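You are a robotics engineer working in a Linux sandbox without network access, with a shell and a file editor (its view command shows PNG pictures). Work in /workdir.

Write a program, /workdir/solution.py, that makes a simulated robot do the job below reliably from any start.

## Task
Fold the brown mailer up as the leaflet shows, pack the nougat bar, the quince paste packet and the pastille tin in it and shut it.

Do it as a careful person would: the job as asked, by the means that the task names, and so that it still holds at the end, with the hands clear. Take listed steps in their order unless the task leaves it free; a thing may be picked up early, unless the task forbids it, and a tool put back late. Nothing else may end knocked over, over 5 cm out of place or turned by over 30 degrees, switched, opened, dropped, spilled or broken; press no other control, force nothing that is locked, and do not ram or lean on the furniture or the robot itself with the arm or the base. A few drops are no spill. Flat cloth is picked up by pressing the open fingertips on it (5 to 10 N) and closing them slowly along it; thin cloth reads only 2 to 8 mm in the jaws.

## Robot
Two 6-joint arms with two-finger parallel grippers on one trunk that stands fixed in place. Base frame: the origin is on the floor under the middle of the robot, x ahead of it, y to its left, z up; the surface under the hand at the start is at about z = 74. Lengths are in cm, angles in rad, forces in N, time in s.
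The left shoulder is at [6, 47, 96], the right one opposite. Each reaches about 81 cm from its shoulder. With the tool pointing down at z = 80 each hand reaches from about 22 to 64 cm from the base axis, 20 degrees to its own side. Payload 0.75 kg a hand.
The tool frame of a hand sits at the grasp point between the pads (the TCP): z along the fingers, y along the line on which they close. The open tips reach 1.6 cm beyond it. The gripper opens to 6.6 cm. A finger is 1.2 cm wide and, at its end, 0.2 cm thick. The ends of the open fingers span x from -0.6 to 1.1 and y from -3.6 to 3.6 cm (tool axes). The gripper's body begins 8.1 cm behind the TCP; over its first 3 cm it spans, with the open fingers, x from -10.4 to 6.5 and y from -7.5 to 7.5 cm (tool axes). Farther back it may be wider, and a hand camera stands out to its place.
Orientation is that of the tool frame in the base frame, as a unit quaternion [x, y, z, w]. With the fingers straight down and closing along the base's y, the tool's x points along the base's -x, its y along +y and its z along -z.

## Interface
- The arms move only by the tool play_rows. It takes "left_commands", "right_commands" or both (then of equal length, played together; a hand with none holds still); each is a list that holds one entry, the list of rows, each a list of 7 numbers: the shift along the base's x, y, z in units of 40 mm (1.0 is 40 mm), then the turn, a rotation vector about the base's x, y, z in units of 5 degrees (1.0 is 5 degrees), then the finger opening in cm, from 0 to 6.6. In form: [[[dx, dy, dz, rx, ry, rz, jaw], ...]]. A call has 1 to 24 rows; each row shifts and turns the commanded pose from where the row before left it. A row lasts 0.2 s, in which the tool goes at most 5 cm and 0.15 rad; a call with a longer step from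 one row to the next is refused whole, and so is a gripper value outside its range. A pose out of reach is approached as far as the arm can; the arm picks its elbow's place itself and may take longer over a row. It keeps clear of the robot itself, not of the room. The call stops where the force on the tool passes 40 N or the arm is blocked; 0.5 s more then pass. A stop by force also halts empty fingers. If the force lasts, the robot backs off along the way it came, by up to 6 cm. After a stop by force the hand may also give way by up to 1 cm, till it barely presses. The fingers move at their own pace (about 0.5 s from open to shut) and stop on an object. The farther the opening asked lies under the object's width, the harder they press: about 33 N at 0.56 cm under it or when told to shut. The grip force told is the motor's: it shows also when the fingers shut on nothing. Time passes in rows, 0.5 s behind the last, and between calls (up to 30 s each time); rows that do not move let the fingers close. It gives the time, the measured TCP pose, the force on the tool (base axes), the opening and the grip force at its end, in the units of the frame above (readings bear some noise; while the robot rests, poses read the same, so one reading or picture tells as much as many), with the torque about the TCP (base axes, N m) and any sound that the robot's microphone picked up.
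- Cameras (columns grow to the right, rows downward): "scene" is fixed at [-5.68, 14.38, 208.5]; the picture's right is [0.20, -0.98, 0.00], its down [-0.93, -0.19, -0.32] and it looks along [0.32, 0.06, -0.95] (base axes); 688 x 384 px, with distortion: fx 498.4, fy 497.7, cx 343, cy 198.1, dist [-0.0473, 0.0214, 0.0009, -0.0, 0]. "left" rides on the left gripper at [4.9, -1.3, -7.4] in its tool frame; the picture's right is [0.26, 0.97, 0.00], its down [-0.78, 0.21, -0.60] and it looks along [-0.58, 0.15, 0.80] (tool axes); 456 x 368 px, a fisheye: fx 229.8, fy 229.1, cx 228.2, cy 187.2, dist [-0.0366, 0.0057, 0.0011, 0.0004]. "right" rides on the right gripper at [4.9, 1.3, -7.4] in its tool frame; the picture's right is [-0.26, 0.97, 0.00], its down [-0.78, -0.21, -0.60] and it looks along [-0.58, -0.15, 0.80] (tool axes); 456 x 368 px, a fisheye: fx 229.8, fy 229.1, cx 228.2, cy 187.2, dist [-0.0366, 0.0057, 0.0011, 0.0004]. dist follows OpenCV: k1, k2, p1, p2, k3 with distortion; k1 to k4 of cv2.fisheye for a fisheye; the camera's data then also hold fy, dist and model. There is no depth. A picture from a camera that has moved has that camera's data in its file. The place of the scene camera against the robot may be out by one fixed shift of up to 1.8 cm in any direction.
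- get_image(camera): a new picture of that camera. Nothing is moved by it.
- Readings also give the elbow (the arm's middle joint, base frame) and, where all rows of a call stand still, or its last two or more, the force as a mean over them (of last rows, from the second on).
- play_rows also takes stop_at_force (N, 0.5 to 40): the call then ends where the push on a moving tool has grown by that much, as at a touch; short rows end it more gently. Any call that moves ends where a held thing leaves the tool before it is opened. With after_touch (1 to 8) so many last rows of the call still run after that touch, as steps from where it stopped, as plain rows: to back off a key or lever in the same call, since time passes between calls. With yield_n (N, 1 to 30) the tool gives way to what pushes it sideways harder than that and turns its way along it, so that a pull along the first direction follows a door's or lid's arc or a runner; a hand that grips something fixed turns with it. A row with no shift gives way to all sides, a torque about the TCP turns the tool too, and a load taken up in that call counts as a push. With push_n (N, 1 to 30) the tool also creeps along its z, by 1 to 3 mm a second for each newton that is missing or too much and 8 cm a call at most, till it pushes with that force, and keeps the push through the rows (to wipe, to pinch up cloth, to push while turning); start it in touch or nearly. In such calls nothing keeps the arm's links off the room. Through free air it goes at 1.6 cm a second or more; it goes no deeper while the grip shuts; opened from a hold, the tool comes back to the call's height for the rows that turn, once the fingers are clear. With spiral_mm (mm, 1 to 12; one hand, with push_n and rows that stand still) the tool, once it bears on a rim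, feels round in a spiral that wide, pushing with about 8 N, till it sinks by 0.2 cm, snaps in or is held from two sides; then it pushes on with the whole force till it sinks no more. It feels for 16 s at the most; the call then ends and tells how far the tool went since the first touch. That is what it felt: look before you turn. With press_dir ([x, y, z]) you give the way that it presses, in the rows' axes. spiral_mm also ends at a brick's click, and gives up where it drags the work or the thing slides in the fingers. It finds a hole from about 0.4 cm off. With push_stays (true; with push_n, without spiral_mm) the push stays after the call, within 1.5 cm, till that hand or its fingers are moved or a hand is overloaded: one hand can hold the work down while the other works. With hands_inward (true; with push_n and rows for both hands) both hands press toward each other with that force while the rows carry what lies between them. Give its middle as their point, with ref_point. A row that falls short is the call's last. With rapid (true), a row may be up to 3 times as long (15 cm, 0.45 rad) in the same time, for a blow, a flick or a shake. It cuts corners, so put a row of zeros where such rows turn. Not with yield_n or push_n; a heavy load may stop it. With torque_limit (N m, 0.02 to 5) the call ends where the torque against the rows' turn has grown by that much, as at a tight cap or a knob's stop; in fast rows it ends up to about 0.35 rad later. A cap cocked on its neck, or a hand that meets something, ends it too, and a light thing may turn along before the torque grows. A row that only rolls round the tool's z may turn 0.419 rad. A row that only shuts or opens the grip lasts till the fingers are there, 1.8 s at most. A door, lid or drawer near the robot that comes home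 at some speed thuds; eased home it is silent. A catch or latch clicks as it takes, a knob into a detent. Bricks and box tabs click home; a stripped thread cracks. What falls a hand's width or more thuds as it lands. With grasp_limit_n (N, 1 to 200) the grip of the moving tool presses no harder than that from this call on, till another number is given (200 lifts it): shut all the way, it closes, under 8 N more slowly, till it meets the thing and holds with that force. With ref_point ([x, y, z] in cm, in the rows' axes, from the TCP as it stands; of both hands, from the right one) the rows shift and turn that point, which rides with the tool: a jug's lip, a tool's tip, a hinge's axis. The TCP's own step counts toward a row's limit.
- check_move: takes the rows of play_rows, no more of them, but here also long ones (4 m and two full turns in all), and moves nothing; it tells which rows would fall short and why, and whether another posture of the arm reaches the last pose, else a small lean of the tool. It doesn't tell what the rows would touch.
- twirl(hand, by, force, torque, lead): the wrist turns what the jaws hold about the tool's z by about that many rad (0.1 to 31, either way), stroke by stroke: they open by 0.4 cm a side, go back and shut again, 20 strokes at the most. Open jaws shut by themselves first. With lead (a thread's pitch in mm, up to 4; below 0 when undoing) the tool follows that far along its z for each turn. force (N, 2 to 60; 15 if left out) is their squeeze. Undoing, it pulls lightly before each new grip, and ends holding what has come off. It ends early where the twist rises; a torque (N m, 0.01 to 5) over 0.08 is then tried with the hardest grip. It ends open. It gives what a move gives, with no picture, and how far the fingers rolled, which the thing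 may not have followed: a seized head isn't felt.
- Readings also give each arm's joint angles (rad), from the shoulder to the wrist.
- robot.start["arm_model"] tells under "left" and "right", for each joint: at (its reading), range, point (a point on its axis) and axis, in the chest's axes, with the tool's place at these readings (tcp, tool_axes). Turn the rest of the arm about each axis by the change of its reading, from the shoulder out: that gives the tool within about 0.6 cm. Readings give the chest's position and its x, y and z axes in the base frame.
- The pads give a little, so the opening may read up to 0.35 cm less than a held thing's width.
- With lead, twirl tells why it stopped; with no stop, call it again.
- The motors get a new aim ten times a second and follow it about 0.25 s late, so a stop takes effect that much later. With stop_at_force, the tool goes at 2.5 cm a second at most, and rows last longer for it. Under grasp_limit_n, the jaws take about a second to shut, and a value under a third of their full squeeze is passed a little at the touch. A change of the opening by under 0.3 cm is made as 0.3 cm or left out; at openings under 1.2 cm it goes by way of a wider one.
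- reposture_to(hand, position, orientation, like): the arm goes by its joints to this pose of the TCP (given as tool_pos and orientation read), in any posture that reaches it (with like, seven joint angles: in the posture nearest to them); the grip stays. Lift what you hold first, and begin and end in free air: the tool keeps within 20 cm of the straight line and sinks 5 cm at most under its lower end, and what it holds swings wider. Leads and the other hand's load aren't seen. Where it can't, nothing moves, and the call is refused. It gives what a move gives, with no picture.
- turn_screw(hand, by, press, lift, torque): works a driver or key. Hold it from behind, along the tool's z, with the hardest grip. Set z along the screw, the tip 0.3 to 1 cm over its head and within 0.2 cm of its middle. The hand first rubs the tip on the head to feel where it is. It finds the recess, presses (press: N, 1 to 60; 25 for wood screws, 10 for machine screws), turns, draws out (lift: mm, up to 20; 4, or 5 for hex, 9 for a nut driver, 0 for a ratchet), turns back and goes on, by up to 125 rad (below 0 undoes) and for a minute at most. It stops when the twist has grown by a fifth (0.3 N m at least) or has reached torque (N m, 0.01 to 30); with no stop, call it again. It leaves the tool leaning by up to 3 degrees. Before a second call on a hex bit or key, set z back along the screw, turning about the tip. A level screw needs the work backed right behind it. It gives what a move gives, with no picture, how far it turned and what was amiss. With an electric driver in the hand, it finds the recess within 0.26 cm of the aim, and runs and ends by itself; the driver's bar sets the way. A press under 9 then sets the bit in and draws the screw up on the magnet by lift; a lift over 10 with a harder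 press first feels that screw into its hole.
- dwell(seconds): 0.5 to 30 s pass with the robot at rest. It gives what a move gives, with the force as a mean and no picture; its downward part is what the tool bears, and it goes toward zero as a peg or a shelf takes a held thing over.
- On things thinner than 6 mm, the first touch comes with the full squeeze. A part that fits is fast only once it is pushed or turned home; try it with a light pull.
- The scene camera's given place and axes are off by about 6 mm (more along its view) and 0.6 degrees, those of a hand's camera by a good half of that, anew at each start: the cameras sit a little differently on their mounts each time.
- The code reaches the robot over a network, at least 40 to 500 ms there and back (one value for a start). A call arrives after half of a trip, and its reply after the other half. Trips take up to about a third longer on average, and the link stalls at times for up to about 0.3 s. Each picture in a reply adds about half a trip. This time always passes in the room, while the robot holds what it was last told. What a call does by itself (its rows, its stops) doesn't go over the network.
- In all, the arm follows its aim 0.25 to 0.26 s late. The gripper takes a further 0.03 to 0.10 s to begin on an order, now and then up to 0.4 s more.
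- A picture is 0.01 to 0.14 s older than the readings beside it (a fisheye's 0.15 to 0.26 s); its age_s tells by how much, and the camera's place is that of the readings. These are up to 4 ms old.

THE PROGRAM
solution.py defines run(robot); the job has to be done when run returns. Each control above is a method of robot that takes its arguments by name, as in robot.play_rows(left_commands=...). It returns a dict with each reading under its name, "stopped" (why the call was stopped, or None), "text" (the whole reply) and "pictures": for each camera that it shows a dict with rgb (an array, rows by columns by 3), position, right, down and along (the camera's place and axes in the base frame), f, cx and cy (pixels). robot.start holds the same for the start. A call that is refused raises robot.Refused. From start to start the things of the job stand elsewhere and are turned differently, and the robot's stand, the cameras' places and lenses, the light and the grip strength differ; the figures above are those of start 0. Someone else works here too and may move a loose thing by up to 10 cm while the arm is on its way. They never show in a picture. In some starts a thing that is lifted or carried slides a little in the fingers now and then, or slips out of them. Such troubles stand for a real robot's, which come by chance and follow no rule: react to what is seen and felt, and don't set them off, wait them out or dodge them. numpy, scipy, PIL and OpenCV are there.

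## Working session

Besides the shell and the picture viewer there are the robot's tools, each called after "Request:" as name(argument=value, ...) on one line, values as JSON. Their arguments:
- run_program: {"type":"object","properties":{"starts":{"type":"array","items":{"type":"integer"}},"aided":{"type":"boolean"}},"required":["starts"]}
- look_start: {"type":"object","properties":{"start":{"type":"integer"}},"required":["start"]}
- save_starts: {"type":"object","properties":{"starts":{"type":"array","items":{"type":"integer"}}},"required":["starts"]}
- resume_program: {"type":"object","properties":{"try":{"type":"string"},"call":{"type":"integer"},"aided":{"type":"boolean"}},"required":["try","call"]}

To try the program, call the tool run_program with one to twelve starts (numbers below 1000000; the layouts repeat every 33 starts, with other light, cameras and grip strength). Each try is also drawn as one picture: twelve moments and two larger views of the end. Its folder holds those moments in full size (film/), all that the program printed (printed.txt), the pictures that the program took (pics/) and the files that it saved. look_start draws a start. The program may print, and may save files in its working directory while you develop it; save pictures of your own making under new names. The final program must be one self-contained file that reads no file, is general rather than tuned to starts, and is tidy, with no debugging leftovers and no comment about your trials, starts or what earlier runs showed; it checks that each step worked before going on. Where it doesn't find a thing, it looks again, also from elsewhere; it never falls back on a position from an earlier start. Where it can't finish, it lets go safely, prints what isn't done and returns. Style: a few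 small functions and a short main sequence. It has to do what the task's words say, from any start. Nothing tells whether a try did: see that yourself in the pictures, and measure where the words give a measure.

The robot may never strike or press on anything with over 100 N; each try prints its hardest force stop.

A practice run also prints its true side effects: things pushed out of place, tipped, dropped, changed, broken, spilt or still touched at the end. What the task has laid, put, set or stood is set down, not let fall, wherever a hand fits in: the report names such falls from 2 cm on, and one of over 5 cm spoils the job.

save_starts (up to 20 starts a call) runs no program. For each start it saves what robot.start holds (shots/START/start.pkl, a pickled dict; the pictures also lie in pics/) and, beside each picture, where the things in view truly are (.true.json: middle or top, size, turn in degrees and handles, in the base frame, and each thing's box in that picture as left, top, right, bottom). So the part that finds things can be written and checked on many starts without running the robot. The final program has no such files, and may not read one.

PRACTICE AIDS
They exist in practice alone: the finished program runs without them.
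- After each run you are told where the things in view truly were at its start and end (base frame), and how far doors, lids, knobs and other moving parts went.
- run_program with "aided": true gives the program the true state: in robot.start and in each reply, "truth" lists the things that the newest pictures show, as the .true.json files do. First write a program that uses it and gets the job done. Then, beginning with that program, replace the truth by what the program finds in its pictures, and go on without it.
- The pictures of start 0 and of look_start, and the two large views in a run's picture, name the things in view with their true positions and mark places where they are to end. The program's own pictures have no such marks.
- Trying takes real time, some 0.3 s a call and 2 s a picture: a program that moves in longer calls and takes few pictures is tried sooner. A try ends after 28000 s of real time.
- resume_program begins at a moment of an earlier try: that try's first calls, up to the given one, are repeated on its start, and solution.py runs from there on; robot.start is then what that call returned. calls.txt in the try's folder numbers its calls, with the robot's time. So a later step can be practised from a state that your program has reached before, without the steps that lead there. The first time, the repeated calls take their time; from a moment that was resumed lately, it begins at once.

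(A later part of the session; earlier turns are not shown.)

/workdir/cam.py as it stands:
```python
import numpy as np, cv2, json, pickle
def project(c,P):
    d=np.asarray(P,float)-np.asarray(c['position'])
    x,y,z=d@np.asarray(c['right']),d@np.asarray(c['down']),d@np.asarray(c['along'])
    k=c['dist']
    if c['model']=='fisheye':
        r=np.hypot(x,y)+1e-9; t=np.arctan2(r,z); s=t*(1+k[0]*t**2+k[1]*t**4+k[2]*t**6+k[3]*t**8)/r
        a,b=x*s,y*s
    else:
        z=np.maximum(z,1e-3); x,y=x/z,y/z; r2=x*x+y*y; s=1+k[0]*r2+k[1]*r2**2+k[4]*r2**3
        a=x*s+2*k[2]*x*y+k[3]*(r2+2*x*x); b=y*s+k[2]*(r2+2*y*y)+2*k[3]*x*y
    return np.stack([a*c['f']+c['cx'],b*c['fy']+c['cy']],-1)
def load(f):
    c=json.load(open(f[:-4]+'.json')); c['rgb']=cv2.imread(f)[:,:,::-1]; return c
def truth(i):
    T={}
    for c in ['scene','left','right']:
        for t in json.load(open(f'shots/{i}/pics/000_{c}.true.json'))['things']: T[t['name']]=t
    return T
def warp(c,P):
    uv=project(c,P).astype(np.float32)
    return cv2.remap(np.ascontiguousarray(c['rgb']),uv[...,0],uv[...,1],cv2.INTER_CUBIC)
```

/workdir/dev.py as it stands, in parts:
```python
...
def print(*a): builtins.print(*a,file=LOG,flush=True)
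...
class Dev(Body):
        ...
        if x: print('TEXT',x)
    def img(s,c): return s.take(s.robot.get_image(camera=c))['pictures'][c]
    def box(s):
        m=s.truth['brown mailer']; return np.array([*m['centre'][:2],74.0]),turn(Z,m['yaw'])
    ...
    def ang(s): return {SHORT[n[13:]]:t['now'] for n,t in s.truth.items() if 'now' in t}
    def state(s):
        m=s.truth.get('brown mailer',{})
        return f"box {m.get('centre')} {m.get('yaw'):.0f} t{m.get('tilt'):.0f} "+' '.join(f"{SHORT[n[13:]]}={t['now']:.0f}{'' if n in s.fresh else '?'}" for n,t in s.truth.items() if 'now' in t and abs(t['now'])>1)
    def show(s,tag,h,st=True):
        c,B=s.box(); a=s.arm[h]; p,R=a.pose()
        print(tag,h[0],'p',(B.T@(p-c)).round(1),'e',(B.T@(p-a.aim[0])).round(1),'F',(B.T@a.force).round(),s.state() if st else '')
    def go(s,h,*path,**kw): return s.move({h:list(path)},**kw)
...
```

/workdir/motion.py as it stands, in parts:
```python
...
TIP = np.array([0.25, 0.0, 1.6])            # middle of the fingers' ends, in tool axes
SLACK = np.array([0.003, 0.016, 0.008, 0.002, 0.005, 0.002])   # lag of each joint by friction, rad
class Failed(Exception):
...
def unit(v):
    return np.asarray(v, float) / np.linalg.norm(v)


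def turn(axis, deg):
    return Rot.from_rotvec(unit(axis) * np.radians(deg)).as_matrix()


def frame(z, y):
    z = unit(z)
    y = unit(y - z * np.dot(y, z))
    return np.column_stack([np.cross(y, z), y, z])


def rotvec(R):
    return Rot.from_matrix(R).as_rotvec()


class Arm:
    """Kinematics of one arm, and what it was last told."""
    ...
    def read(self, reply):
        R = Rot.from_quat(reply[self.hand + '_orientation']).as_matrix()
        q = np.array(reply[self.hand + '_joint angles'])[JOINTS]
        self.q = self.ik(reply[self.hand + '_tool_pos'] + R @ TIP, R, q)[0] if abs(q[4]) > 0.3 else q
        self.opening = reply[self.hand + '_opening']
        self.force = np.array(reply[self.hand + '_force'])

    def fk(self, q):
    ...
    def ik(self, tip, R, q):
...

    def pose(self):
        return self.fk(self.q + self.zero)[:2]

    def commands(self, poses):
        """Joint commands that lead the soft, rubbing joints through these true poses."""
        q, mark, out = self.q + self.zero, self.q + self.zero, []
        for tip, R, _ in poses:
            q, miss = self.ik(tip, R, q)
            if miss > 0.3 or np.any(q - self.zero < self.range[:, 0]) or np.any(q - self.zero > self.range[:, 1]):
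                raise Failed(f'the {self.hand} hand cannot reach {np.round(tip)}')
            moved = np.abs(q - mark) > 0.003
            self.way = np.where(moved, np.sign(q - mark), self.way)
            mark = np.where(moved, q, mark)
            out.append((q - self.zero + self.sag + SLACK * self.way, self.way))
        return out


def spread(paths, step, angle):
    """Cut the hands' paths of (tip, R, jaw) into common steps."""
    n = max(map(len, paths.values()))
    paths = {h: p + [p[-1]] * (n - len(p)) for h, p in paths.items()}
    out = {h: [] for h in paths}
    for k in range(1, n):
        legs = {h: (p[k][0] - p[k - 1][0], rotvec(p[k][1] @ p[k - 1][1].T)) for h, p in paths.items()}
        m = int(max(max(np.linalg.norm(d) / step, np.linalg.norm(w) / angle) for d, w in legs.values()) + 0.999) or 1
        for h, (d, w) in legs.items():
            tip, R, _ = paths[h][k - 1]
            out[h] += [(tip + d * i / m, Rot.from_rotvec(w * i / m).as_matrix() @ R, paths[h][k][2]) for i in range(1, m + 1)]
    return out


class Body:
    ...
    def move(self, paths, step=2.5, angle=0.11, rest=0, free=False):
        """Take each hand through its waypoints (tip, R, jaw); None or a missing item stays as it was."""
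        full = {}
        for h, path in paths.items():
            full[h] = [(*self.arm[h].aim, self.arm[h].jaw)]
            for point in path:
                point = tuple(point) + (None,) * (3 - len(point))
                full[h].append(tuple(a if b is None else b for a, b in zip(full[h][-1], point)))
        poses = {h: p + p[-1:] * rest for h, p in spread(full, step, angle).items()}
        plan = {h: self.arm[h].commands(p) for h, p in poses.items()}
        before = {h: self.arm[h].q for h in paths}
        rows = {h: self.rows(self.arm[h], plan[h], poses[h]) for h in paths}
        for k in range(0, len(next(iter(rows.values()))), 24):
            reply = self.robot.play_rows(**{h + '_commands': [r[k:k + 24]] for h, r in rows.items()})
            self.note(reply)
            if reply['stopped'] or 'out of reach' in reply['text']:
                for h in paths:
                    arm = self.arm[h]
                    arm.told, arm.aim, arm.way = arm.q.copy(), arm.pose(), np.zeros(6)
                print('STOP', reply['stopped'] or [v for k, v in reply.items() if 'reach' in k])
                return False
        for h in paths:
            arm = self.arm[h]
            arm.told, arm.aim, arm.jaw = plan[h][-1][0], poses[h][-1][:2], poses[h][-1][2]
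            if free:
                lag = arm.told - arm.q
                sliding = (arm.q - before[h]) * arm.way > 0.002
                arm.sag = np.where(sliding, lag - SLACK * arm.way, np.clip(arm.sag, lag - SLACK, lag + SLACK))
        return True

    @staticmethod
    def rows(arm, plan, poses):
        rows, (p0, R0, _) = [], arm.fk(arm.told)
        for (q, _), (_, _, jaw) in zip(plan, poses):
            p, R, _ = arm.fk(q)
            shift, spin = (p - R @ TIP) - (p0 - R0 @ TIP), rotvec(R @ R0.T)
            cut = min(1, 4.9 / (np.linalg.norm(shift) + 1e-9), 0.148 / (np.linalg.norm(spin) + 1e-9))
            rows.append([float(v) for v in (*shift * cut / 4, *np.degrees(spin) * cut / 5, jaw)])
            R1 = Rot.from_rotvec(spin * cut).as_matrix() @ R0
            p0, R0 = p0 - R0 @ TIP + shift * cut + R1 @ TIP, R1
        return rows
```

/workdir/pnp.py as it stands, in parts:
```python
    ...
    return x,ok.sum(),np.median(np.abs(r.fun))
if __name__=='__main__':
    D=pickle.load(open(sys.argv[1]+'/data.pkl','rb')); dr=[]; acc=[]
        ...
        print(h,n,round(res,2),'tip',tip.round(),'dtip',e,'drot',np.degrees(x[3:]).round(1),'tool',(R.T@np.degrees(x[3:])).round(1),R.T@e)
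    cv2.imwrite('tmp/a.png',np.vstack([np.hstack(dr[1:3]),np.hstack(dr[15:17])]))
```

View /workdir/runs/010_start24/film.png

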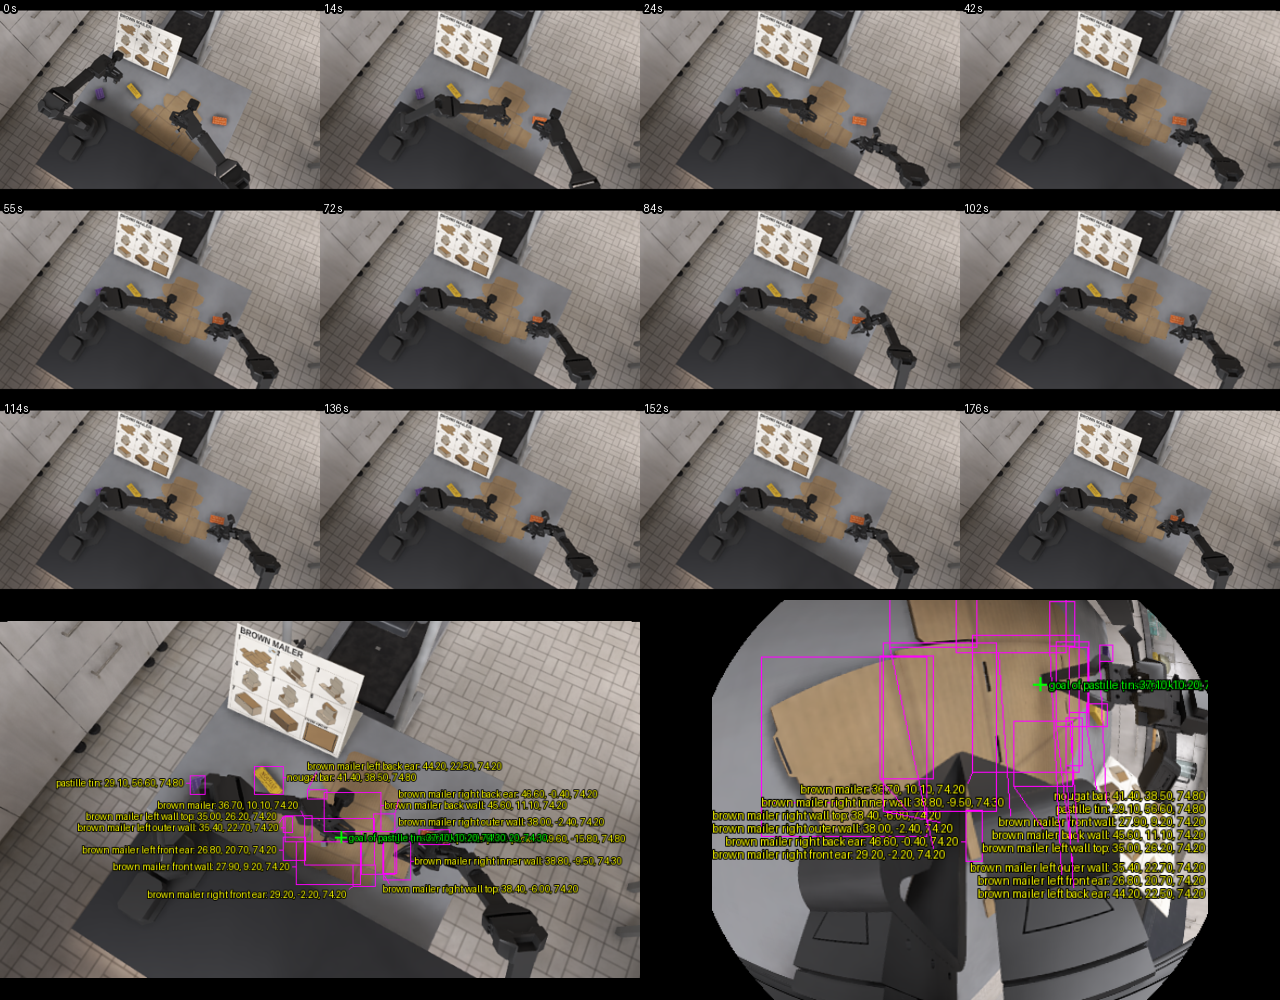

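```bash
cd /workdir && cat > top.py <<'E'
import sys,numpy as np,cv2
from cam import *
ims=[]
for i in map(int,sys.argv[1:]):
    c=load(f'shots/{i}/pics/000_scene.png')
    Y_,X_=np.meshgrid(np.arange(70,-70,-.3),np.arange(100,-10,-.3))
    im=warp(c,np.dstack([X_,Y_,0*X_+74]))[:,:,::-1].copy()
    for x in range(0,100,20):
        for y in range(-60,70,20): cv2.drawMarker(im,(int((70-y)/.3),int((100-x)/.3)),(0,0,255) if (x,y)!=(40,0) else (0,255,0),0,6)
    cv2.putText(im,str(i),(5,20),0,.7,(0,255,255),2); ims.append(im)
while len(ims)%3: ims.append(0*ims[0])
cv2.imwrite('tmp/a.png',np.vstack([np.hstack(ims[k:k+3]) for k in range(0,len(ims),3)]))
E
python top.py 1 4 10 30 0 7; python - <<'E'
from cam import *
for i in range(33):
    T=truth(i); f=lambda n:(f"{T[n]['centre'][0]:5.1f},{T[n]['centre'][1]:5.1f},{T[n]['yaw']:5.0f}" if n in T else ' '*17)
    print(i,'|',f('brown mailer'),'|',f('nougat bar'),'|',f('quince paste packet'),'|',f('pastille tin'))
E
```

```text
0 |  30.6,  9.8,  -79 |  44.0, 35.9, -155 |  44.6, -9.4,  -15 |  41.0, 47.5,   -3
1 |  29.4, -6.3, -148 |  44.1, 13.2, -145 |  31.8,-39.4,  -62 |  55.1, -9.8,  -98
2 |  30.7,  9.2,  -84 |  34.6, 50.5, -110 |  29.5,-19.5,  104 |  45.3, 51.6,    9
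3 |  27.5, 10.9,  -89 |  30.6, 43.1,  -17 |  32.4,-21.1,   86 |  31.7, 55.2,  125
4 |  31.5, -9.8, -142 |  50.2, 17.8, -140 |  30.5,-42.0,  -97 |  63.2,  7.7, -126
5 |  27.2, 13.0, -120 |  39.8, 40.5,  -30 |  31.6,-19.3, -135 |  36.6, 57.2,  -84
6 |  34.0, 12.4,  -94 |  26.1, 46.5,   12 |  24.4,-17.4, -137 |  40.6, 44.3,   46
7 |  29.0, 13.3,  -61 |  36.5, 42.9,  -31 |  35.9,-23.2,  156 |  35.1, 57.7,  106
8 |  25.5, 13.0,  -78 |  27.1, 49.9,  117 |  44.4, -8.5,  132 |  35.3, 42.8,  -88
9 |  24.7, 17.3,  -89 |  44.5, 47.6,  109 |  46.2,-20.4, -150 |  49.4, 35.3,  175
10 |  30.1, -4.1, -130 |  61.1, -6.2,  155 |  25.0,-41.6,  110 |  56.1,  4.8,   66
11 |  30.4, 11.7,  -84 |  25.1, 45.6,   41 |  42.0,-17.4, -169 |  41.0, 38.5,   26
12 |  28.5, 10.8, -101 |  31.1, 48.4,  -54 |  45.0,-14.2,  -43 |  48.0, 38.3, -113
13 |  28.9, 10.9, -103 |  47.5, 36.9,   97 |  34.2,-18.3,  140 |  27.9, 53.3,  154
14 |  31.2,  9.8,  -99 |  45.6, 36.7,    0 |  34.3,-18.4, -174 |  33.8, 41.4, -171
15 |  24.4, 22.3,  -77 |  31.3, 44.1, -113 |  24.7,-19.1,  -62 |  45.0, 39.9,  -48
16 |  26.8,  9.8, -114 |  38.2, 50.1,  -70 |  44.3,-15.2,  159 |  40.8, 35.6,  130
17 |  28.7,  8.9,  -67 |  29.4, 43.5,  -95 |  28.5,-16.6,  -12 |  42.1, 35.5,   60
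18 |  29.3, 23.0, -113 |  29.7, 46.0, -111 |  28.3,-17.8, -105 |  46.3, 54.6, -117
19 |  27.8,  8.9,  -65 |  40.7, 42.3,  -34 |  28.0,-18.0,  163 |  24.4, 39.8,  -42
20 |  28.6, 10.5,  -80 |  26.1, 49.7,  110 |  33.5,-19.3,  -68 |  39.5, 39.3, -161
21 |  29.7,  8.6,  -73 |  25.4, 48.2,   92 |  50.8,-12.9,    6 |  43.3, 46.4,  168
22 |  32.0,  4.1, -103 |  44.6, 33.7,    1 |  36.6,-23.2,  104 |  35.0, 47.1,  -84
23 |  23.6, 16.8,  -83 |  28.0, 45.5, -154 |  44.8,-18.0,  108 |  49.4, 41.5,  -25
24 |  27.8,  9.2, -100 |  41.4, 38.5, -112 |  49.8,-17.3,  109 |  29.1, 56.6,   47
25 |  28.0, 14.6, -117 |  36.3, 46.7,    1 |  40.2,-22.1,  -68 |  49.4, 37.3, -124
26 |  35.4,  8.8, -106 |  24.3, 36.8,  -24 |  24.2,-23.4,  -14 |  45.0, 44.9, -174
27 |  32.0, 11.8,  -77 |  31.1, 56.3,  132 |  35.5,-21.5,  -59 |  42.4, 39.4,  -84
28 |  31.4, 22.6, -124 |  33.3, 56.6,  174 |  27.1,-19.7,   41 |  49.2, 41.9,  -23
29 |  26.0, 20.1,  -93 |  34.6, 47.3,   14 |  33.5,-14.2,   14 |  41.6, 39.1, -162
30 |  31.2,-11.0, -159 |  62.9,  7.6,   20 |  24.8,-42.6, -121 |  58.4,-13.0,   37
31 |  26.1, 13.1,  -96 |  27.1, 51.9, -143 |  48.2,-11.4, -113 |  41.4, 35.3,  -69
32 |  30.3, 16.0,  -88 |  40.1, 52.9,  121 |  39.1,-16.5,  -90 |  45.9, 36.6,   72
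```

View /workdir/tmp/a.png

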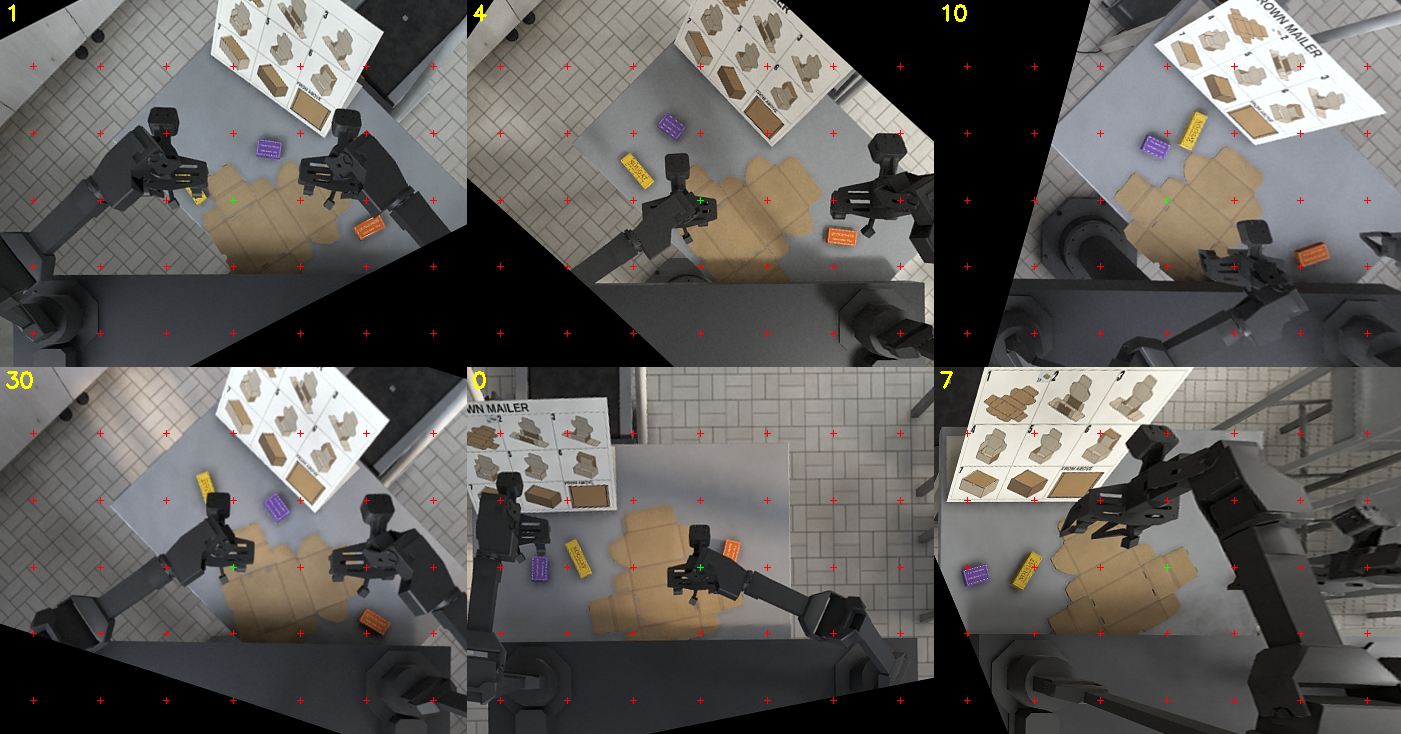

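```bash
cd /workdir && python - <<'E'
import pickle,numpy as np
s=pickle.load(open('shots/0/start.pkl','rb'))
print(s.keys()); print(s['arm_model']['left']['range'])
E
cat > prim.py <<'E'
def tool(lean, tilt, eye):
    """Tool axes: fingers leaning `tilt` degrees from straight down toward `lean`, camera on the side `eye`."""
    z = unit([*lean, 0]) * np.sin(np.radians(tilt)) - Z * np.cos(np.radians(tilt))
    return frame(z, np.cross(z, [*eye, 0]))
def polar(r,a): return np.array([r*np.cos(np.radians(a)), r*np.sin(np.radians(a))])
class Job(Dev):
    def sync(s): s.c,s.B=s.box()
    def P(s,p): return s.c+s.B@np.asarray(p,float)
    def at(s,h): return s.B.T@(s.arm[h].pose()[0]-s.c)
    def aim(s,h): return s.B.T@(s.arm[h].aim[0]-s.c)
    def conv(s,path):
        out=[]
        for w in path:
            w=tuple(w)+(None,)*(3-len(w))
            out.append((None if w[0] is None else s.P(w[0]),None if w[1] is None else s.B@w[1],w[2]))
        return out
    def mv(s,h,*path,**kw): return s.move({h:s.conv(path)},**kw)
    def press(s,h,depth):
        a=s.arm[h]
        for k in range(8):
            z=a.pose()[0][2]; s.go(h,(np.r_[a.aim[0][:2],z-0.5],),step=0.5)
            if z-a.pose()[0][2]<0.2 and k: break
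        z=a.pose()[0][2]
        if abs(z-depth-a.aim[0][2])>0.15: s.go(h,(np.r_[a.aim[0][:2],z-depth],))
        return z-74
    def hold(s,h,u,v,R,jaw=0,depth=0.9):
        s.mv(h,(np.r_[s.aim(h)[:2],max(s.aim(h)[2],9)],),((u,v,9),R,jaw),((u,v,1.2),),free=True,rest=1); return s.press(h,depth)
    def up(s,h,dz=9): s.mv(h,(s.aim(h)+Z*1.5,),step=0.7); s.mv(h,(s.aim(h)+Z*(dz-1.5),),free=True)
    def drag(s,h,x,y,yaw,R):
        for k in range(2):
            s.sync(); d=np.r_[x-s.c[0],y-s.c[1],0]; w=yaw-s.truth['brown mailer']['yaw']
            if np.linalg.norm(d)<1.5 and abs(w)<4: break
            s.hold(h,0,-1,R,6.6,0.5); a=s.arm[h]; T=turn(Z,w)
            s.go(h,(s.c+d+T@(a.aim[0]-s.c)+unit(d)*0.6,T@a.aim[1]),step=0.8,angle=0.04); s.sync(); s.up(h); s.sync(); print('drag',s.state())
    def scoop(s,h,hinge,out,L,eye,top=72,pre=1.5,tilt=20,side=0,holder=None):
        O=np.array([*out,0.]); H=np.array([*hinge,0.])
        R=turn(O,side)@tool(-O[:2],tilt,eye); off=R[:,1]*1.6*np.sign(R[2,1]); Q=lambda r,z:H+O*r+Z*z+off
        s.mv(h,(Q(L+1,9),R,3),(Q(L+1,1),),free=True,rest=1); z=s.press(h,0.4)-off[2]
        path={h:s.conv([(Q(L-pre,z-0.3),)])}
        if holder: path[holder]=s.conv([(s.aim(holder)+O*0.7,)])
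        s.move(path,step=0.5); lag=(s.at(h)-s.aim(h))@O; s.show(f'scoop z {z:.2f} lag {lag:.2f}',h)
        pts=[Q(*(polar(L-pre*(1-0.5*a/top),a)+[0,z])) for a in np.linspace(0,top,13)[1:]]
        s.mv(h,*[(p,) for p in pts[:4]],step=0.35); s.show('a',h)
        s.mv(h,*[(p,) for p in pts[4:]],step=0.5); s.show('b',h)
        path={h:s.conv([(Q(*polar(L+1.5,top)),),(Q(*polar(L+4,top)),)])}
        if holder: path[holder]=s.conv([(s.aim(holder)-O*0.7,)])
        s.move(path,step=0.8); s.show('off',h)
    def push(s,h,Q,R,now,to,L,rho=4.5):
        if now<60: s.mv(h,(Q(L+2.5,9),R,0),(Q(L*np.cos(np.radians(now))+1.5,1.0),),free=True); now=60
        s.mv(h,*[(Q(*(polar(rho,a)+polar(0.35,a-90)+[0,0.135])),) for a in np.arange(now,to+.1,(to-now)/max(1,(to-now)//10))],step=0.7)
E
cat > exp.py <<'E'
def front(b):
    b.drag('left',41,5,-90,tool((0,1),0,(0,-1)))
    h='right'
    for tilt in (0,10,20):
        for x in (28,25,22,20):
            a=b.arm[h]; p0,R0,_=a.fk(a.told); R=tool((1,0),tilt,(0,1)); t=np.array([x,0,74.3])
            r=b.robot.check_move(right_commands=[[[*((t-R@TIP)-(p0-R0@TIP))/4,*np.degrees(rotvec(R@R0.T))/5,3]]]); print(tilt,x,r['text'][:160].replace('\n',' '))
    b.hold('left',-1,7.5,tool((1,1),15,(-1,0)),0); b.img('left'); b.img('scene')
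    b.scoop(h,(3,-5.65),(0,-1),6.45,(-1,0),holder='left')
    b.up('left'); b.sync(); b.hold('left',-7.5,3,tool((1,0),30,(0,-1)),0)
    Q=lambda r,z:np.array([6,-5.65-r,z]); R=tool((-1,1),25,(-1,0))
    now=b.ang()['F']
    for to in (90,105,118,128,136):
        b.push(h,Q,R,now,to,6.45); f=b.ang()['F']; b.show(f'to {to}',h)
        now=to-55; b.mv(h,*[(Q(*polar(4.5,a)),) for a in np.linspace(to,now,5)],step=0.9); b.show('rest',h); now=max(now,60)
        if b.ang()['F']>86: break
    b.mv(h,(Q(4,9),)); b.img('right'); b.img('left'); b.sync()
    E=lambda a,r=3.8:(np.array([9,-5.65,3.2])+np.r_[polar(r,a)+polar(0.5,a-90),0],)
    b.mv(h,((13,-8,9),tool((-1,0),10,(0,1)),0),((13,-8,3.2),),free=True)
    a0=-20
    for to in (60,95,125,140):
        b.mv(h,*[E(a) for a in np.linspace(a0,to,7)],step=0.7); b.show(f'ear {to}',h)
        a0=to-60; b.mv(h,*[E(a) for a in np.linspace(to,a0,5)],step=0.9); b.show('rest',h)
    b.up(h); b.img('right'); b.img('left')
def back(b):
    b.drag('left',33,8,-90,tool((0,1),0,(0,-1)))
    h='right'
    b.hold('left',-5,18,tool((1,0.5),25,(0,-1)),0); b.img('left'); b.img('scene')
    b.scoop(h,(8.25,18.8),(1,0),5.75,(0,-1),holder='left',side=-8)
    b.up('left'); b.go(h,([37,-25,90],),free=True); b.drag('left',39,5,-90,tool((0,1),0,(0,-1))); b.sync()
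    b.hold('left',-8,-4.5,tool((1,0.3),45,(0,-1)),0); b.img('left')
    def S(a,u=11.2,zz=2.3):
        el=np.interp(a,(0,45),(42,12)); Rx=turn(X,a)
        return (np.array([0,5.65,0.135])+Rx@np.array([u,13,np.interp(a,(0,45),(zz,0.6))]), turn(X,a*0.8)@tool((-1,0),90-el,(0,-1)))
    p,R=S(0); b.mv(h,(p+[6,0,7],R,3),(p-R[:,2]*4,),(p,),free=True); b.show('fork',h); b.mv(h,(None,None,1.5)); b.img(h)
    a0=0
    for to in (10,25,45,70,92,110,125,138):
        b.mv(h,*[S(a) for a in np.linspace(a0,to,5)[1:]],step=1.0,angle=0.06); b.show(f'to {to}',h); a0=to
        if to in (45,110,138): b.img('left'); b.img('scene')
    b.mv(h,*[S(a) for a in np.linspace(a0,88,5)[1:]],step=1.0,angle=0.06); b.show('back',h)
    b.mv(h,S(88,18)); b.show('out',h); b.img('left')
def side(b):
    b.drag('left',38,8,-90,tool((0,1),0,(0,-1)))
    h='right'
    b.hold('left',-6,0,tool((1,0),20,(0,-1)),0); b.img('left'); b.img('scene')
    b.scoop(h,(16.5,0),(1,0),6.42,(0,1),holder='left'); b.sync()
    R=tool((-1,0),25,(0,1)); lead=lambda R,jaw:-R[:,1]*np.sign(R[2,1])*(jaw/2+0.1)
    def chain(a,f,d=4.0): return np.array([9.33,0.135])+polar(6.5,a)+polar(0.66,a+f/2)+polar(d,a+f)+polar(0.25,a+f-90)
    def W(a,f,jaw=0,tilt=25,d=4.0):
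        R=tool((-1,0),tilt,(0,1)); p=chain(a,f,d); return (np.array([p[0],0,p[1]])+lead(R,jaw),R,jaw)
    b.mv(h,((24,0,9),R,0),((23,0,1),),free=True)
    for a,f in ((5,50),(25,55),(50,55),(75,55),(90,55),(92,75)):
        b.mv(h,W(a,f),step=0.7); b.show(f'{a},{f}',h)
    b.img('left')
    b.mv(h,W(92,85,2),W(92,85,4),W(92,90,6.6,20),step=0.4); b.show('open',h)
    for f,tilt in ((105,20),(120,15),(135,10),(150,5),(165,0),(180,0)):
        p=chain(90,f); jaw=min(6.6,(9.6-p[0])/np.cos(np.radians(tilt)))
        b.mv(h,W(90,f,jaw,tilt),step=0.4); b.show(f'f{f} jaw {jaw:.1f} {b.arm[h].opening}',h)
        if f in(120,180): b.img('left'); b.img(h)
    b.mv(h,(None,None,0.3),rest=3); b.show(f'squeeze {b.arm[h].opening}',h)
    b.mv(h,(None,None,4),rest=3); b.show('opened',h); b.up(h); b.show('up',h); b.img('left'); b.img(h)
def run(robot):
    b=Job(robot); b.sync(); x=round(b.c[0],1)
    b.go('right',([37,-25,90],frame(-Z,Y),0),free=True)
    try: {34.0:front,35.4:back,24.4:side}[x](b)
    except Failed as e: print('FAILED',e)
    print('time',b.t)
E
cat motion.py dev.py prim.py exp.py > solution.py
cat > fake.py <<'E'
"""Kinematic stand-in for the robot: catches slips of code and reach before a real try."""
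import pickle,sys,numpy as np,os,importlib.util
from scipy.spatial.transform import Rotation as Rot
def load(path='solution.py'):
    spec=importlib.util.spec_from_file_location('sol',path); m=importlib.util.module_from_spec(spec); spec.loader.exec_module(m); return m
class Robot:
    class Refused(Exception): pass
    def __init__(s,S,i):
        from cam import truth
        s.S=S; s.start=pickle.load(open(f'shots/{i}/start.pkl','rb')); s.T=truth(i); s.start['truth']=list(s.T.values())
        s.arm={h:S.Arm(s.start,h) for h in S.HANDS}; s.cmd={h:a.fk(a.q)[:2] for h,a in s.arm.items()}; s.t=0; s.n=0; s.trace=[]
    def rep(s):
        r=dict(time_s=s.t,text='',stopped=None,truth=list(s.T.values()),pictures=s.start['pictures'])
        for h,a in s.arm.items():
            p,R,_=a.fk(a.q); q=np.zeros(7); q[s.S.JOINTS]=a.q
            r.update({h+'_tool_pos':p-R@s.S.TIP,h+'_orientation':Rot.from_matrix(R).as_quat(),h+'_joint angles':q,h+'_opening':a.jaw,h+'_force':[0,0,0],h+'_grasp_force':0})
        return r
    def play_rows(s,**k):
        n=0
        for h,a in s.arm.items():
            for row in k.get(h+'_commands',[[]])[0]:
                p,R=s.cmd[h]; R1=Rot.from_rotvec(np.radians(row[3:6])*5).as_matrix()@R; p=p-R@s.S.TIP+np.array(row[:3])*4+R1@s.S.TIP; s.cmd[h]=p,R1; a.jaw=row[6]
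                low=p[2]-abs(R1[2,1])*a.jaw/2; q=a.ik(p+[0,0,max(0,74-low)],R1,a.q)[0]
                if np.abs(q-a.q).max()>0.45: print('fast joints',h,p.round(),(q-a.q).round(2))
                a.q=q
            n=max(n,len(k.get(h+'_commands',[[]])[0]))
        s.t+=n*.2+.9; s.n+=1; s.trace.append({h:(*a.fk(a.q)[:2],a.jaw) for h,a in s.arm.items()}); return s.rep()
    def get_image(s,camera): return s.rep()
    def check_move(s,**k): return s.rep()
if __name__=='__main__':
    for i in sys.argv[1:]:
        S=load(); S.SLACK[:]=0; r=Robot(S,int(i)); drag=S.Job.drag
        def d(s,h,x,y,yaw,R):
            r.T['brown mailer'].update(centre=[x,y,74.1],yaw=yaw); s.sync()
        S.Job.drag=d
        S.run(r); print(i,r.n,'calls',open('log.txt').read()[-150:])
E
python fake.py 6 26 15
```

```text
dict_keys(['stopped', 'text', 'time_s', 'left_tool_pos', 'left_orientation', 'left_force', 'left_torque', 'left_opening', 'left_grasp_force', 'left_joint angles', 'left_elbow', 'right_tool_pos', 'right_orientation', 'right_force', 'right_torque', 'right_opening', 'right_grasp_force', 'right_joint angles', 'right_elbow', 'chest position', 'chest axes', 'pictures', 'arm_model'])
[[-3.05433, 3.05433], [-1.81514, 1.22173], [0.0, 0.0], [0.03491, 3.10669], [-3.05433, 3.05433], [-1.8326, 2.19911], [-3.05433, 3.05433]]
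6 8 calls 20 25 
20 22 
20 20 
TEXT ['']
TEXT ['']
TEXT ['']
TEXT ['']
TEXT ['']
TEXT ['']
TEXT ['']
FAILED the right hand cannot reach [29.  2. 76.]
time 15.6

26 9 calls TEXT ['']
TEXT ['']
TEXT ['']
TEXT ['']
TEXT ['']
TEXT ['']
TEXT ['']
TEXT ['']
TEXT ['']
FAILED the right hand cannot reach [52. -5. 75.]
time 18.1

15 7 calls TEXT ['']
TEXT ['']
TEXT ['']
TEXT ['']
TEXT ['']
TEXT ['']
TEXT ['']
FAILED the right hand cannot reach [ 38. -16.  84.]
time 13.699999999999998
```

```bash
cd /workdir && sed -i "s/cannot reach {np.round(tip)}')/cannot reach {np.round(tip)} {miss:.1f} {q.round(2)}')/" motion.py && sed -i "s/x=\[l for l in rep\['text'\].split('\\\\n') if not/x=[l for l in rep['text'].split('\\\\n') if l and not/" dev.py && cat motion.py dev.py prim.py exp.py > solution.py && python fake.py 6 26 15
python - <<'E'
import fake,numpy as np
S=fake.load(); r=fake.Robot(S,0)
for h,sg in (('right',1),('left',-1)):
  a=r.arm[h]
  for eye in ((-1,0),(0,1),(0,-1),(1,0)):
    q=np.array([sg*.9,.5,1,0,1.5,0.]); R=S.tool((1,0),0,eye)
    q,m=a.ik(np.array([35,0,75]),R,q); print(h,eye,q.round(2),round(m,2))
E
```

```text
6 8 calls 10 25 
10 22 
10 20 
20 28 
20 25 
20 22 
20 20 
FAILED the right hand cannot reach [29.  2. 76.] 0.0 [ 1.25  0.82  1.32 -0.42  0.93  3.06]
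time 15.6

26 9 calls FAILED the right hand cannot reach [52. -5. 75.] 0.0 [0.61 1.23 0.54 0.38 1.3  0.54]
time 18.1

15 7 calls FAILED the right hand cannot reach [ 38. -16.  84.] 0.0 [0.63 0.37 1.81 0.41 0.87 3.07]
time 13.699999999999998

right (-1, 0) [1.01 0.95 1.03 0.   1.16 1.01] 0.0
right (0, 1) [1.02 0.94 1.06 0.   1.14 2.59] 0.0
right (0, -1) [ 1.02  0.95  1.03 -0.    1.16 -0.55] 0.0
right (1, 0) [ 1.02  0.94  1.05 -0.    1.15 -2.12] 0.0
left (-1, 0) [1.01 0.95 1.03 0.   1.16 1.01] 0.0
left (0, 1) [ 1.02  0.95  1.02 -0.    1.16 -0.55] 0.0
left (0, -1) [1.02 0.94 1.06 0.   1.14 2.58] 0.0
left (1, 0) [ 1.02  0.94  1.05 -0.    1.15  4.16] 0.0
```

```bash
cd /workdir && python - <<'E'
s=open('motion.py').read()
s=s.replace('''    def pose(self):
''','''    def posture(self, tip, R):
        """Joint angles for a pose, with the forearm rolled least; None if it is out of reach."""
        found = []
        for pitch, roll in ((1.2, 0), (1.2, 2), (1.2, -2), (-0.6, 0), (-0.6, 2), (-0.6, -2)):
            q, miss = self.ik(tip, R, np.array([0.8, 0.5, 1.3, 0, pitch, roll]))
            q = (q + np.pi) % (2 * np.pi) - np.pi
            if miss < 0.1 and self.allows(q, 0.03):
                if abs(q[3]) < 1.5:
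                    return q
                found.append(q)
        return min(found, key=lambda q: abs(q[3]), default=None)

    def allows(self, q, margin=0):
        return np.all(q - self.zero > self.range[:, 0] + margin) and np.all(q - self.zero < self.range[:, 1] - margin)

    def pose(self):
''')
s=s.replace("if miss > 0.3 or np.any(q - self.zero < self.range[:, 0]) or np.any(q - self.zero > self.range[:, 1]):","if miss > 0.3 or not self.allows(q):")
s=s.replace('''    @staticmethod
    def rows(''','''    def swing(self, hand, tip, R):
        """Waypoints to a pose by way of the joints, so that the wrist turns the way it can."""
        arm = self.arm[hand]
        q0, q1 = arm.q + arm.zero, arm.posture(tip, R)
        if q1 is None:
            raise Failed(f'the {hand} hand cannot reach {np.round(tip)}')
        path = []
        for t in np.linspace(0, 1, int(np.abs(q1 - q0).max() / 0.1) + 2)[1:]:
            p, S, _ = arm.fk(q0 + t * (q1 - q0))
            path.append((np.r_[p[:2], max(p[2], arm.aim[0][2] * (1 - t) + tip[2] * t)], S))
        return path

    @staticmethod
    def rows(''')
open('motion.py','w').write(s)
s=open('prim.py').read()
s=s.replace('''    def press(s''','''    def fly(s,h,p,R,jaw,*then,**kw):
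        s.move({h:[(*w,jaw) for w in s.swing(h,s.P(p),s.B@R)]+s.conv(then)},step=4,angle=0.14,free=True,**kw)
    def press(s''')
s=s.replace("s.mv(h,(np.r_[s.aim(h)[:2],max(s.aim(h)[2],9)],),((u,v,9),R,jaw),((u,v,1.2),),free=True,rest=1); return","s.fly(h,(u,v,9),R,jaw); s.mv(h,((u,v,1.2),),free=True,rest=1); return")
s=s.replace("s.mv(h,(Q(L+1,9),R,3),(Q(L+1,1),),free=True,rest=1)","s.fly(h,Q(L+1,9),R,3); s.mv(h,(Q(L+1,1),),free=True,rest=1)")
s=s.replace("s.mv(h,(Q(L+2.5,9),R,0),(Q(L*np.cos(np.radians(now))+1.5,1.0),),free=True)","s.fly(h,Q(L+2.5,9),R,0); s.mv(h,(Q(L*np.cos(np.radians(now))+1.5,1.0),),free=True)")
open('prim.py','w').write(s)
s=open('exp.py').read()
s=s.replace("b.scoop(h,(3,-5.65),(0,-1),6.45,(-1,0)","b.scoop(h,(3,-5.65),(0,-1),6.45,(1,0)").replace("R=tool((-1,1),25,(-1,0))","R=tool((-1,1),25,(1,0))")
s=s.replace("b.mv(h,((13,-8,9),tool((-1,0),10,(0,1)),0),((13,-8,3.2),),free=True)","b.fly(h,(13,-8,9),tool((-1,0),10,(0,-1)),0); b.mv(h,((13,-8,3.2),),free=True)")
s=s.replace("side=-8","side=10").replace("b.drag('left',33,8","b.drag('left',32,8")
s=s.replace("b.mv(h,(p+[6,0,7],R,3),(p-R[:,2]*4,),(p,),free=True)","b.fly(h,p+[6,0,7],R,3); b.mv(h,(p-R[:,2]*4,),(p,),free=True)")
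s=s.replace("b.mv(h,((24,0,9),R,0),((23,0,1),),free=True)","b.fly(h,(24,0,9),R,0); b.mv(h,((23,0,1),),free=True)")
s=s.replace("tool((0,1),0,(0,-1))","tool((0,1),5,(0,-1))")
open('exp.py','w').write(s)
E
cat motion.py dev.py prim.py exp.py > solution.py && python fake.py 6 26 15
```

```text
6 51 calls  -0.] F [0. 0. 0.] box [41, 5, 74.1] -90 t0 
rest r p [10.2 -2.   3.2] e [-0.  0.  0.] F [0. 0. 0.] box [41, 5, 74.1] -90 t0 
time 121.70000000000002

26 36 calls 0. 0. 0.] box [39, 5, 74.1] -90 t0 
FAILED the right hand cannot reach [37. -6. 85.] 0.0 [ 0.63  0.77  2.1   2.39  1.39 -3.07]
time 70.60000000000002

15 18 calls . -0.] F [0. 0. 0.] box [38, 8, 74.1] -90 t0 
FAILED the right hand cannot reach [ 38. -16.  79.] 0.0 [ 0.61  0.45  1.94  0.66  0.59 -3.06]
time 39.2
```

```bash
cd /workdir && python - <<'E'
s=open('exp.py').read()
a=s.index("    b.hold('left',-8,-4.5"); e=s.index("def side")
s=s[:a]+'''    b.hold('left',-8.6,-4.5,tool((1,0.1),52,(0,-1)),0); b.img('left')
    def S(a):
        I=lambda *v:np.interp(a,(0,15,40,70,100),v); Rx=turn(X,a)
        el=I(40,30,14,14,16); z=turn(X,a)@np.array([-1,0,np.tan(np.radians(I(0,0,0,15,22)))]); z=unit(z)*np.cos(np.radians(el))-Z*np.sin(np.radians(el))
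        return (np.array([0,5.65,0.135])+Rx@np.array([I(10.3,9.5,7.2,7,7),I(13,13,13,9,5.5),I(2.4,1.4,-0.4,-0.7,-0.7)]), frame(z,np.cross(z,-Y)))
    p,R=S(0); b.fly(h,p+[6,0,7],R,0); b.mv(h,((14.5,18.65,1.2),),((12,18.65,1.2),),free=True); b.show('under',h); b.img(h); b.mv(h,(p,),step=0.6); b.show('0',h)
    a0=0
    for to in (8,15,28,40,70,92,110,122,132):
        b.mv(h,*[S(a) for a in np.linspace(a0,to,5)[1:]],step=1.0,angle=0.06); b.show(f'to {to}',h); a0=to
        if to in (40,110,132): b.img('left'); b.img('scene')
    b.mv(h,*[S(a) for a in np.linspace(a0,72,5)[1:]],step=1.0,angle=0.06); b.show('back',h)
    b.mv(h,(S(72)[0]+[9,2,2],)); b.show('out',h); b.img('left')
'''+s[e:]
s=s.replace("b.scoop(h,(16.5,0),(1,0),6.42,(0,1)","b.scoop(h,(16.5,0),(1,0),6.42,(0,-1)")
s=s.replace("R=tool((-1,0),25,(0,1)); lead","R=tool((-1,0),25,(1,1)); lead").replace("R=tool((-1,0),tilt,(0,1)); p=chain(a,f,d); return (np.array([p[0],0,p[1]])+lead(R,jaw),R,jaw)","R=tool((-1,0),tilt,(np.interp(a,(25,90),(1,0)),1)); p=chain(a,f,d); return (np.array([p[0],0,p[1]])-R[:,1]*np.sign(R[0,1])*-(jaw/2+0.1),R,jaw)")
open('exp.py','w').write(s)
E
cat motion.py dev.py prim.py exp.py > solution.py && python fake.py 26 15; grep -a "^f1\|^open\|^92" log.txt
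```

```text
26 41 calls 0.  0.] F [0. 0. 0.] box [39, 5, 74.1] -90 t0 
out r p [16.  11.  10.3] e [-0.  0.  0.] F [0. 0. 0.] box [39, 5, 74.1] -90 t0 
time 77.90000000000005

15 36 calls  2.6] e [ 0. -0.  0.] F [0. 0. 0.] box [38, 8, 74.1] -90 t0 
up r p [ 9.1 -0.  11.6] e [ 0. -0. -0.] F [0. 0. 0.] box [38, 8, 74.1] -90 t0 
time 70.0

92,75 r p [4.9 0.  8.2] e [ 0.  0. -0.] F [0. 0. 0.] box [38, 8, 74.1] -90 t0 
open r p [7.8 0.  6. ] e [ 0.  0. -0.] F [0. 0. 0.] box [38, 8, 74.1] -90 t0 
f105 jaw 5.0 5.02507007778232 r p [ 7.3 -0.   5.3] e [ 0. -0. -0.] F [0. 0. 0.] box [38, 8, 74.1] -90 t0 
f120 jaw 4.6 4.586975791565112 r p [7.5 0.  4.6] e [ 0.  0. -0.] F [0. 0. 0.] box [38, 8, 74.1] -90 t0 
f135 jaw 3.9 3.9448961481237608 r p [7.8 0.  3.9] e [ 0.  0. -0.] F [0. 0. 0.] box [38, 8, 74.1] -90 t0 
f150 jaw 3.1 3.1359506352333404 r p [8.1 0.  3.3] e [ 0.  0. -0.] F [0. 0. 0.] box [38, 8, 74.1] -90 t0 
f165 jaw 2.2 2.2011112454890656 r p [8.6 0.  2.9] e [ 0.  0. -0.] F [0. 0. 0.] box [38, 8, 74.1] -90 t0 
f180 jaw 1.2 1.1799999999999997 r p [ 9.1 -0.   2.6] e [ 0. -0.  0.] F [0. 0. 0.] box [38, 8, 74.1] -90 t0 
opened r p [ 9.1 -0.   2.6] e [ 0. -0.  0.] F [0. 0. 0.] box [38, 8, 74.1] -90 t0 
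```

```bash
cd /workdir && python - <<'E'
s=open('motion.py').read()
s=s.replace("""            tip, R, _ = paths[h][k - 1]
            out[h] += [(tip + d * i / m, Rot.from_rotvec(w * i / m).as_matrix() @ R, paths[h][k][2]) for i in range(1, m + 1)]""","""            tip, R, jaw = paths[h][k - 1]
            out[h] += [(tip + d * t, Rot.from_rotvec(w * t).as_matrix() @ R, jaw * (1 - t) + paths[h][k][2] * t)
                       for t in np.arange(1, m + 1) / m]""")
s=s.replace("*np.degrees(spin) * cut / 5, jaw)])","*np.degrees(spin) * cut / 5, np.clip(jaw, 0, 6.6))])")
open('motion.py','w').write(s)
s=open('exp.py').read()
s=s.replace("""    for a,f in ((5,50),(25,55),(50,55),(75,55),(90,55),(92,75)):
        b.mv(h,W(a,f),step=0.7)""","""    for a,f,j in ((5,50,0),(25,55,0),(50,55,3),(75,55,6.6),(90,55,6.6),(92,75,6.6)):
        b.mv(h,W(a,f,j),step=0.7)""").replace("b.mv(h,W(92,85,2),W(92,85,4),W(92,90,6.6,20),step=0.4)","b.mv(h,W(92,90,6.6,20),step=0.4)")
s=s.replace("jaw=min(6.6,(9.6-p[0])/np.cos(np.radians(tilt)))","jaw=min(6.6,(np.interp(f,(105,135),(10.3,9.6))-p[0])/np.cos(np.radians(tilt)))")
open('exp.py','w').write(s)
E
cat motion.py dev.py prim.py exp.py > solution.py && python fake.py 6 26 15 | grep -a "time\|FAIL\|fast"
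```

```text
time 121.70000000000002
time 77.90000000000005
time 67.2
```

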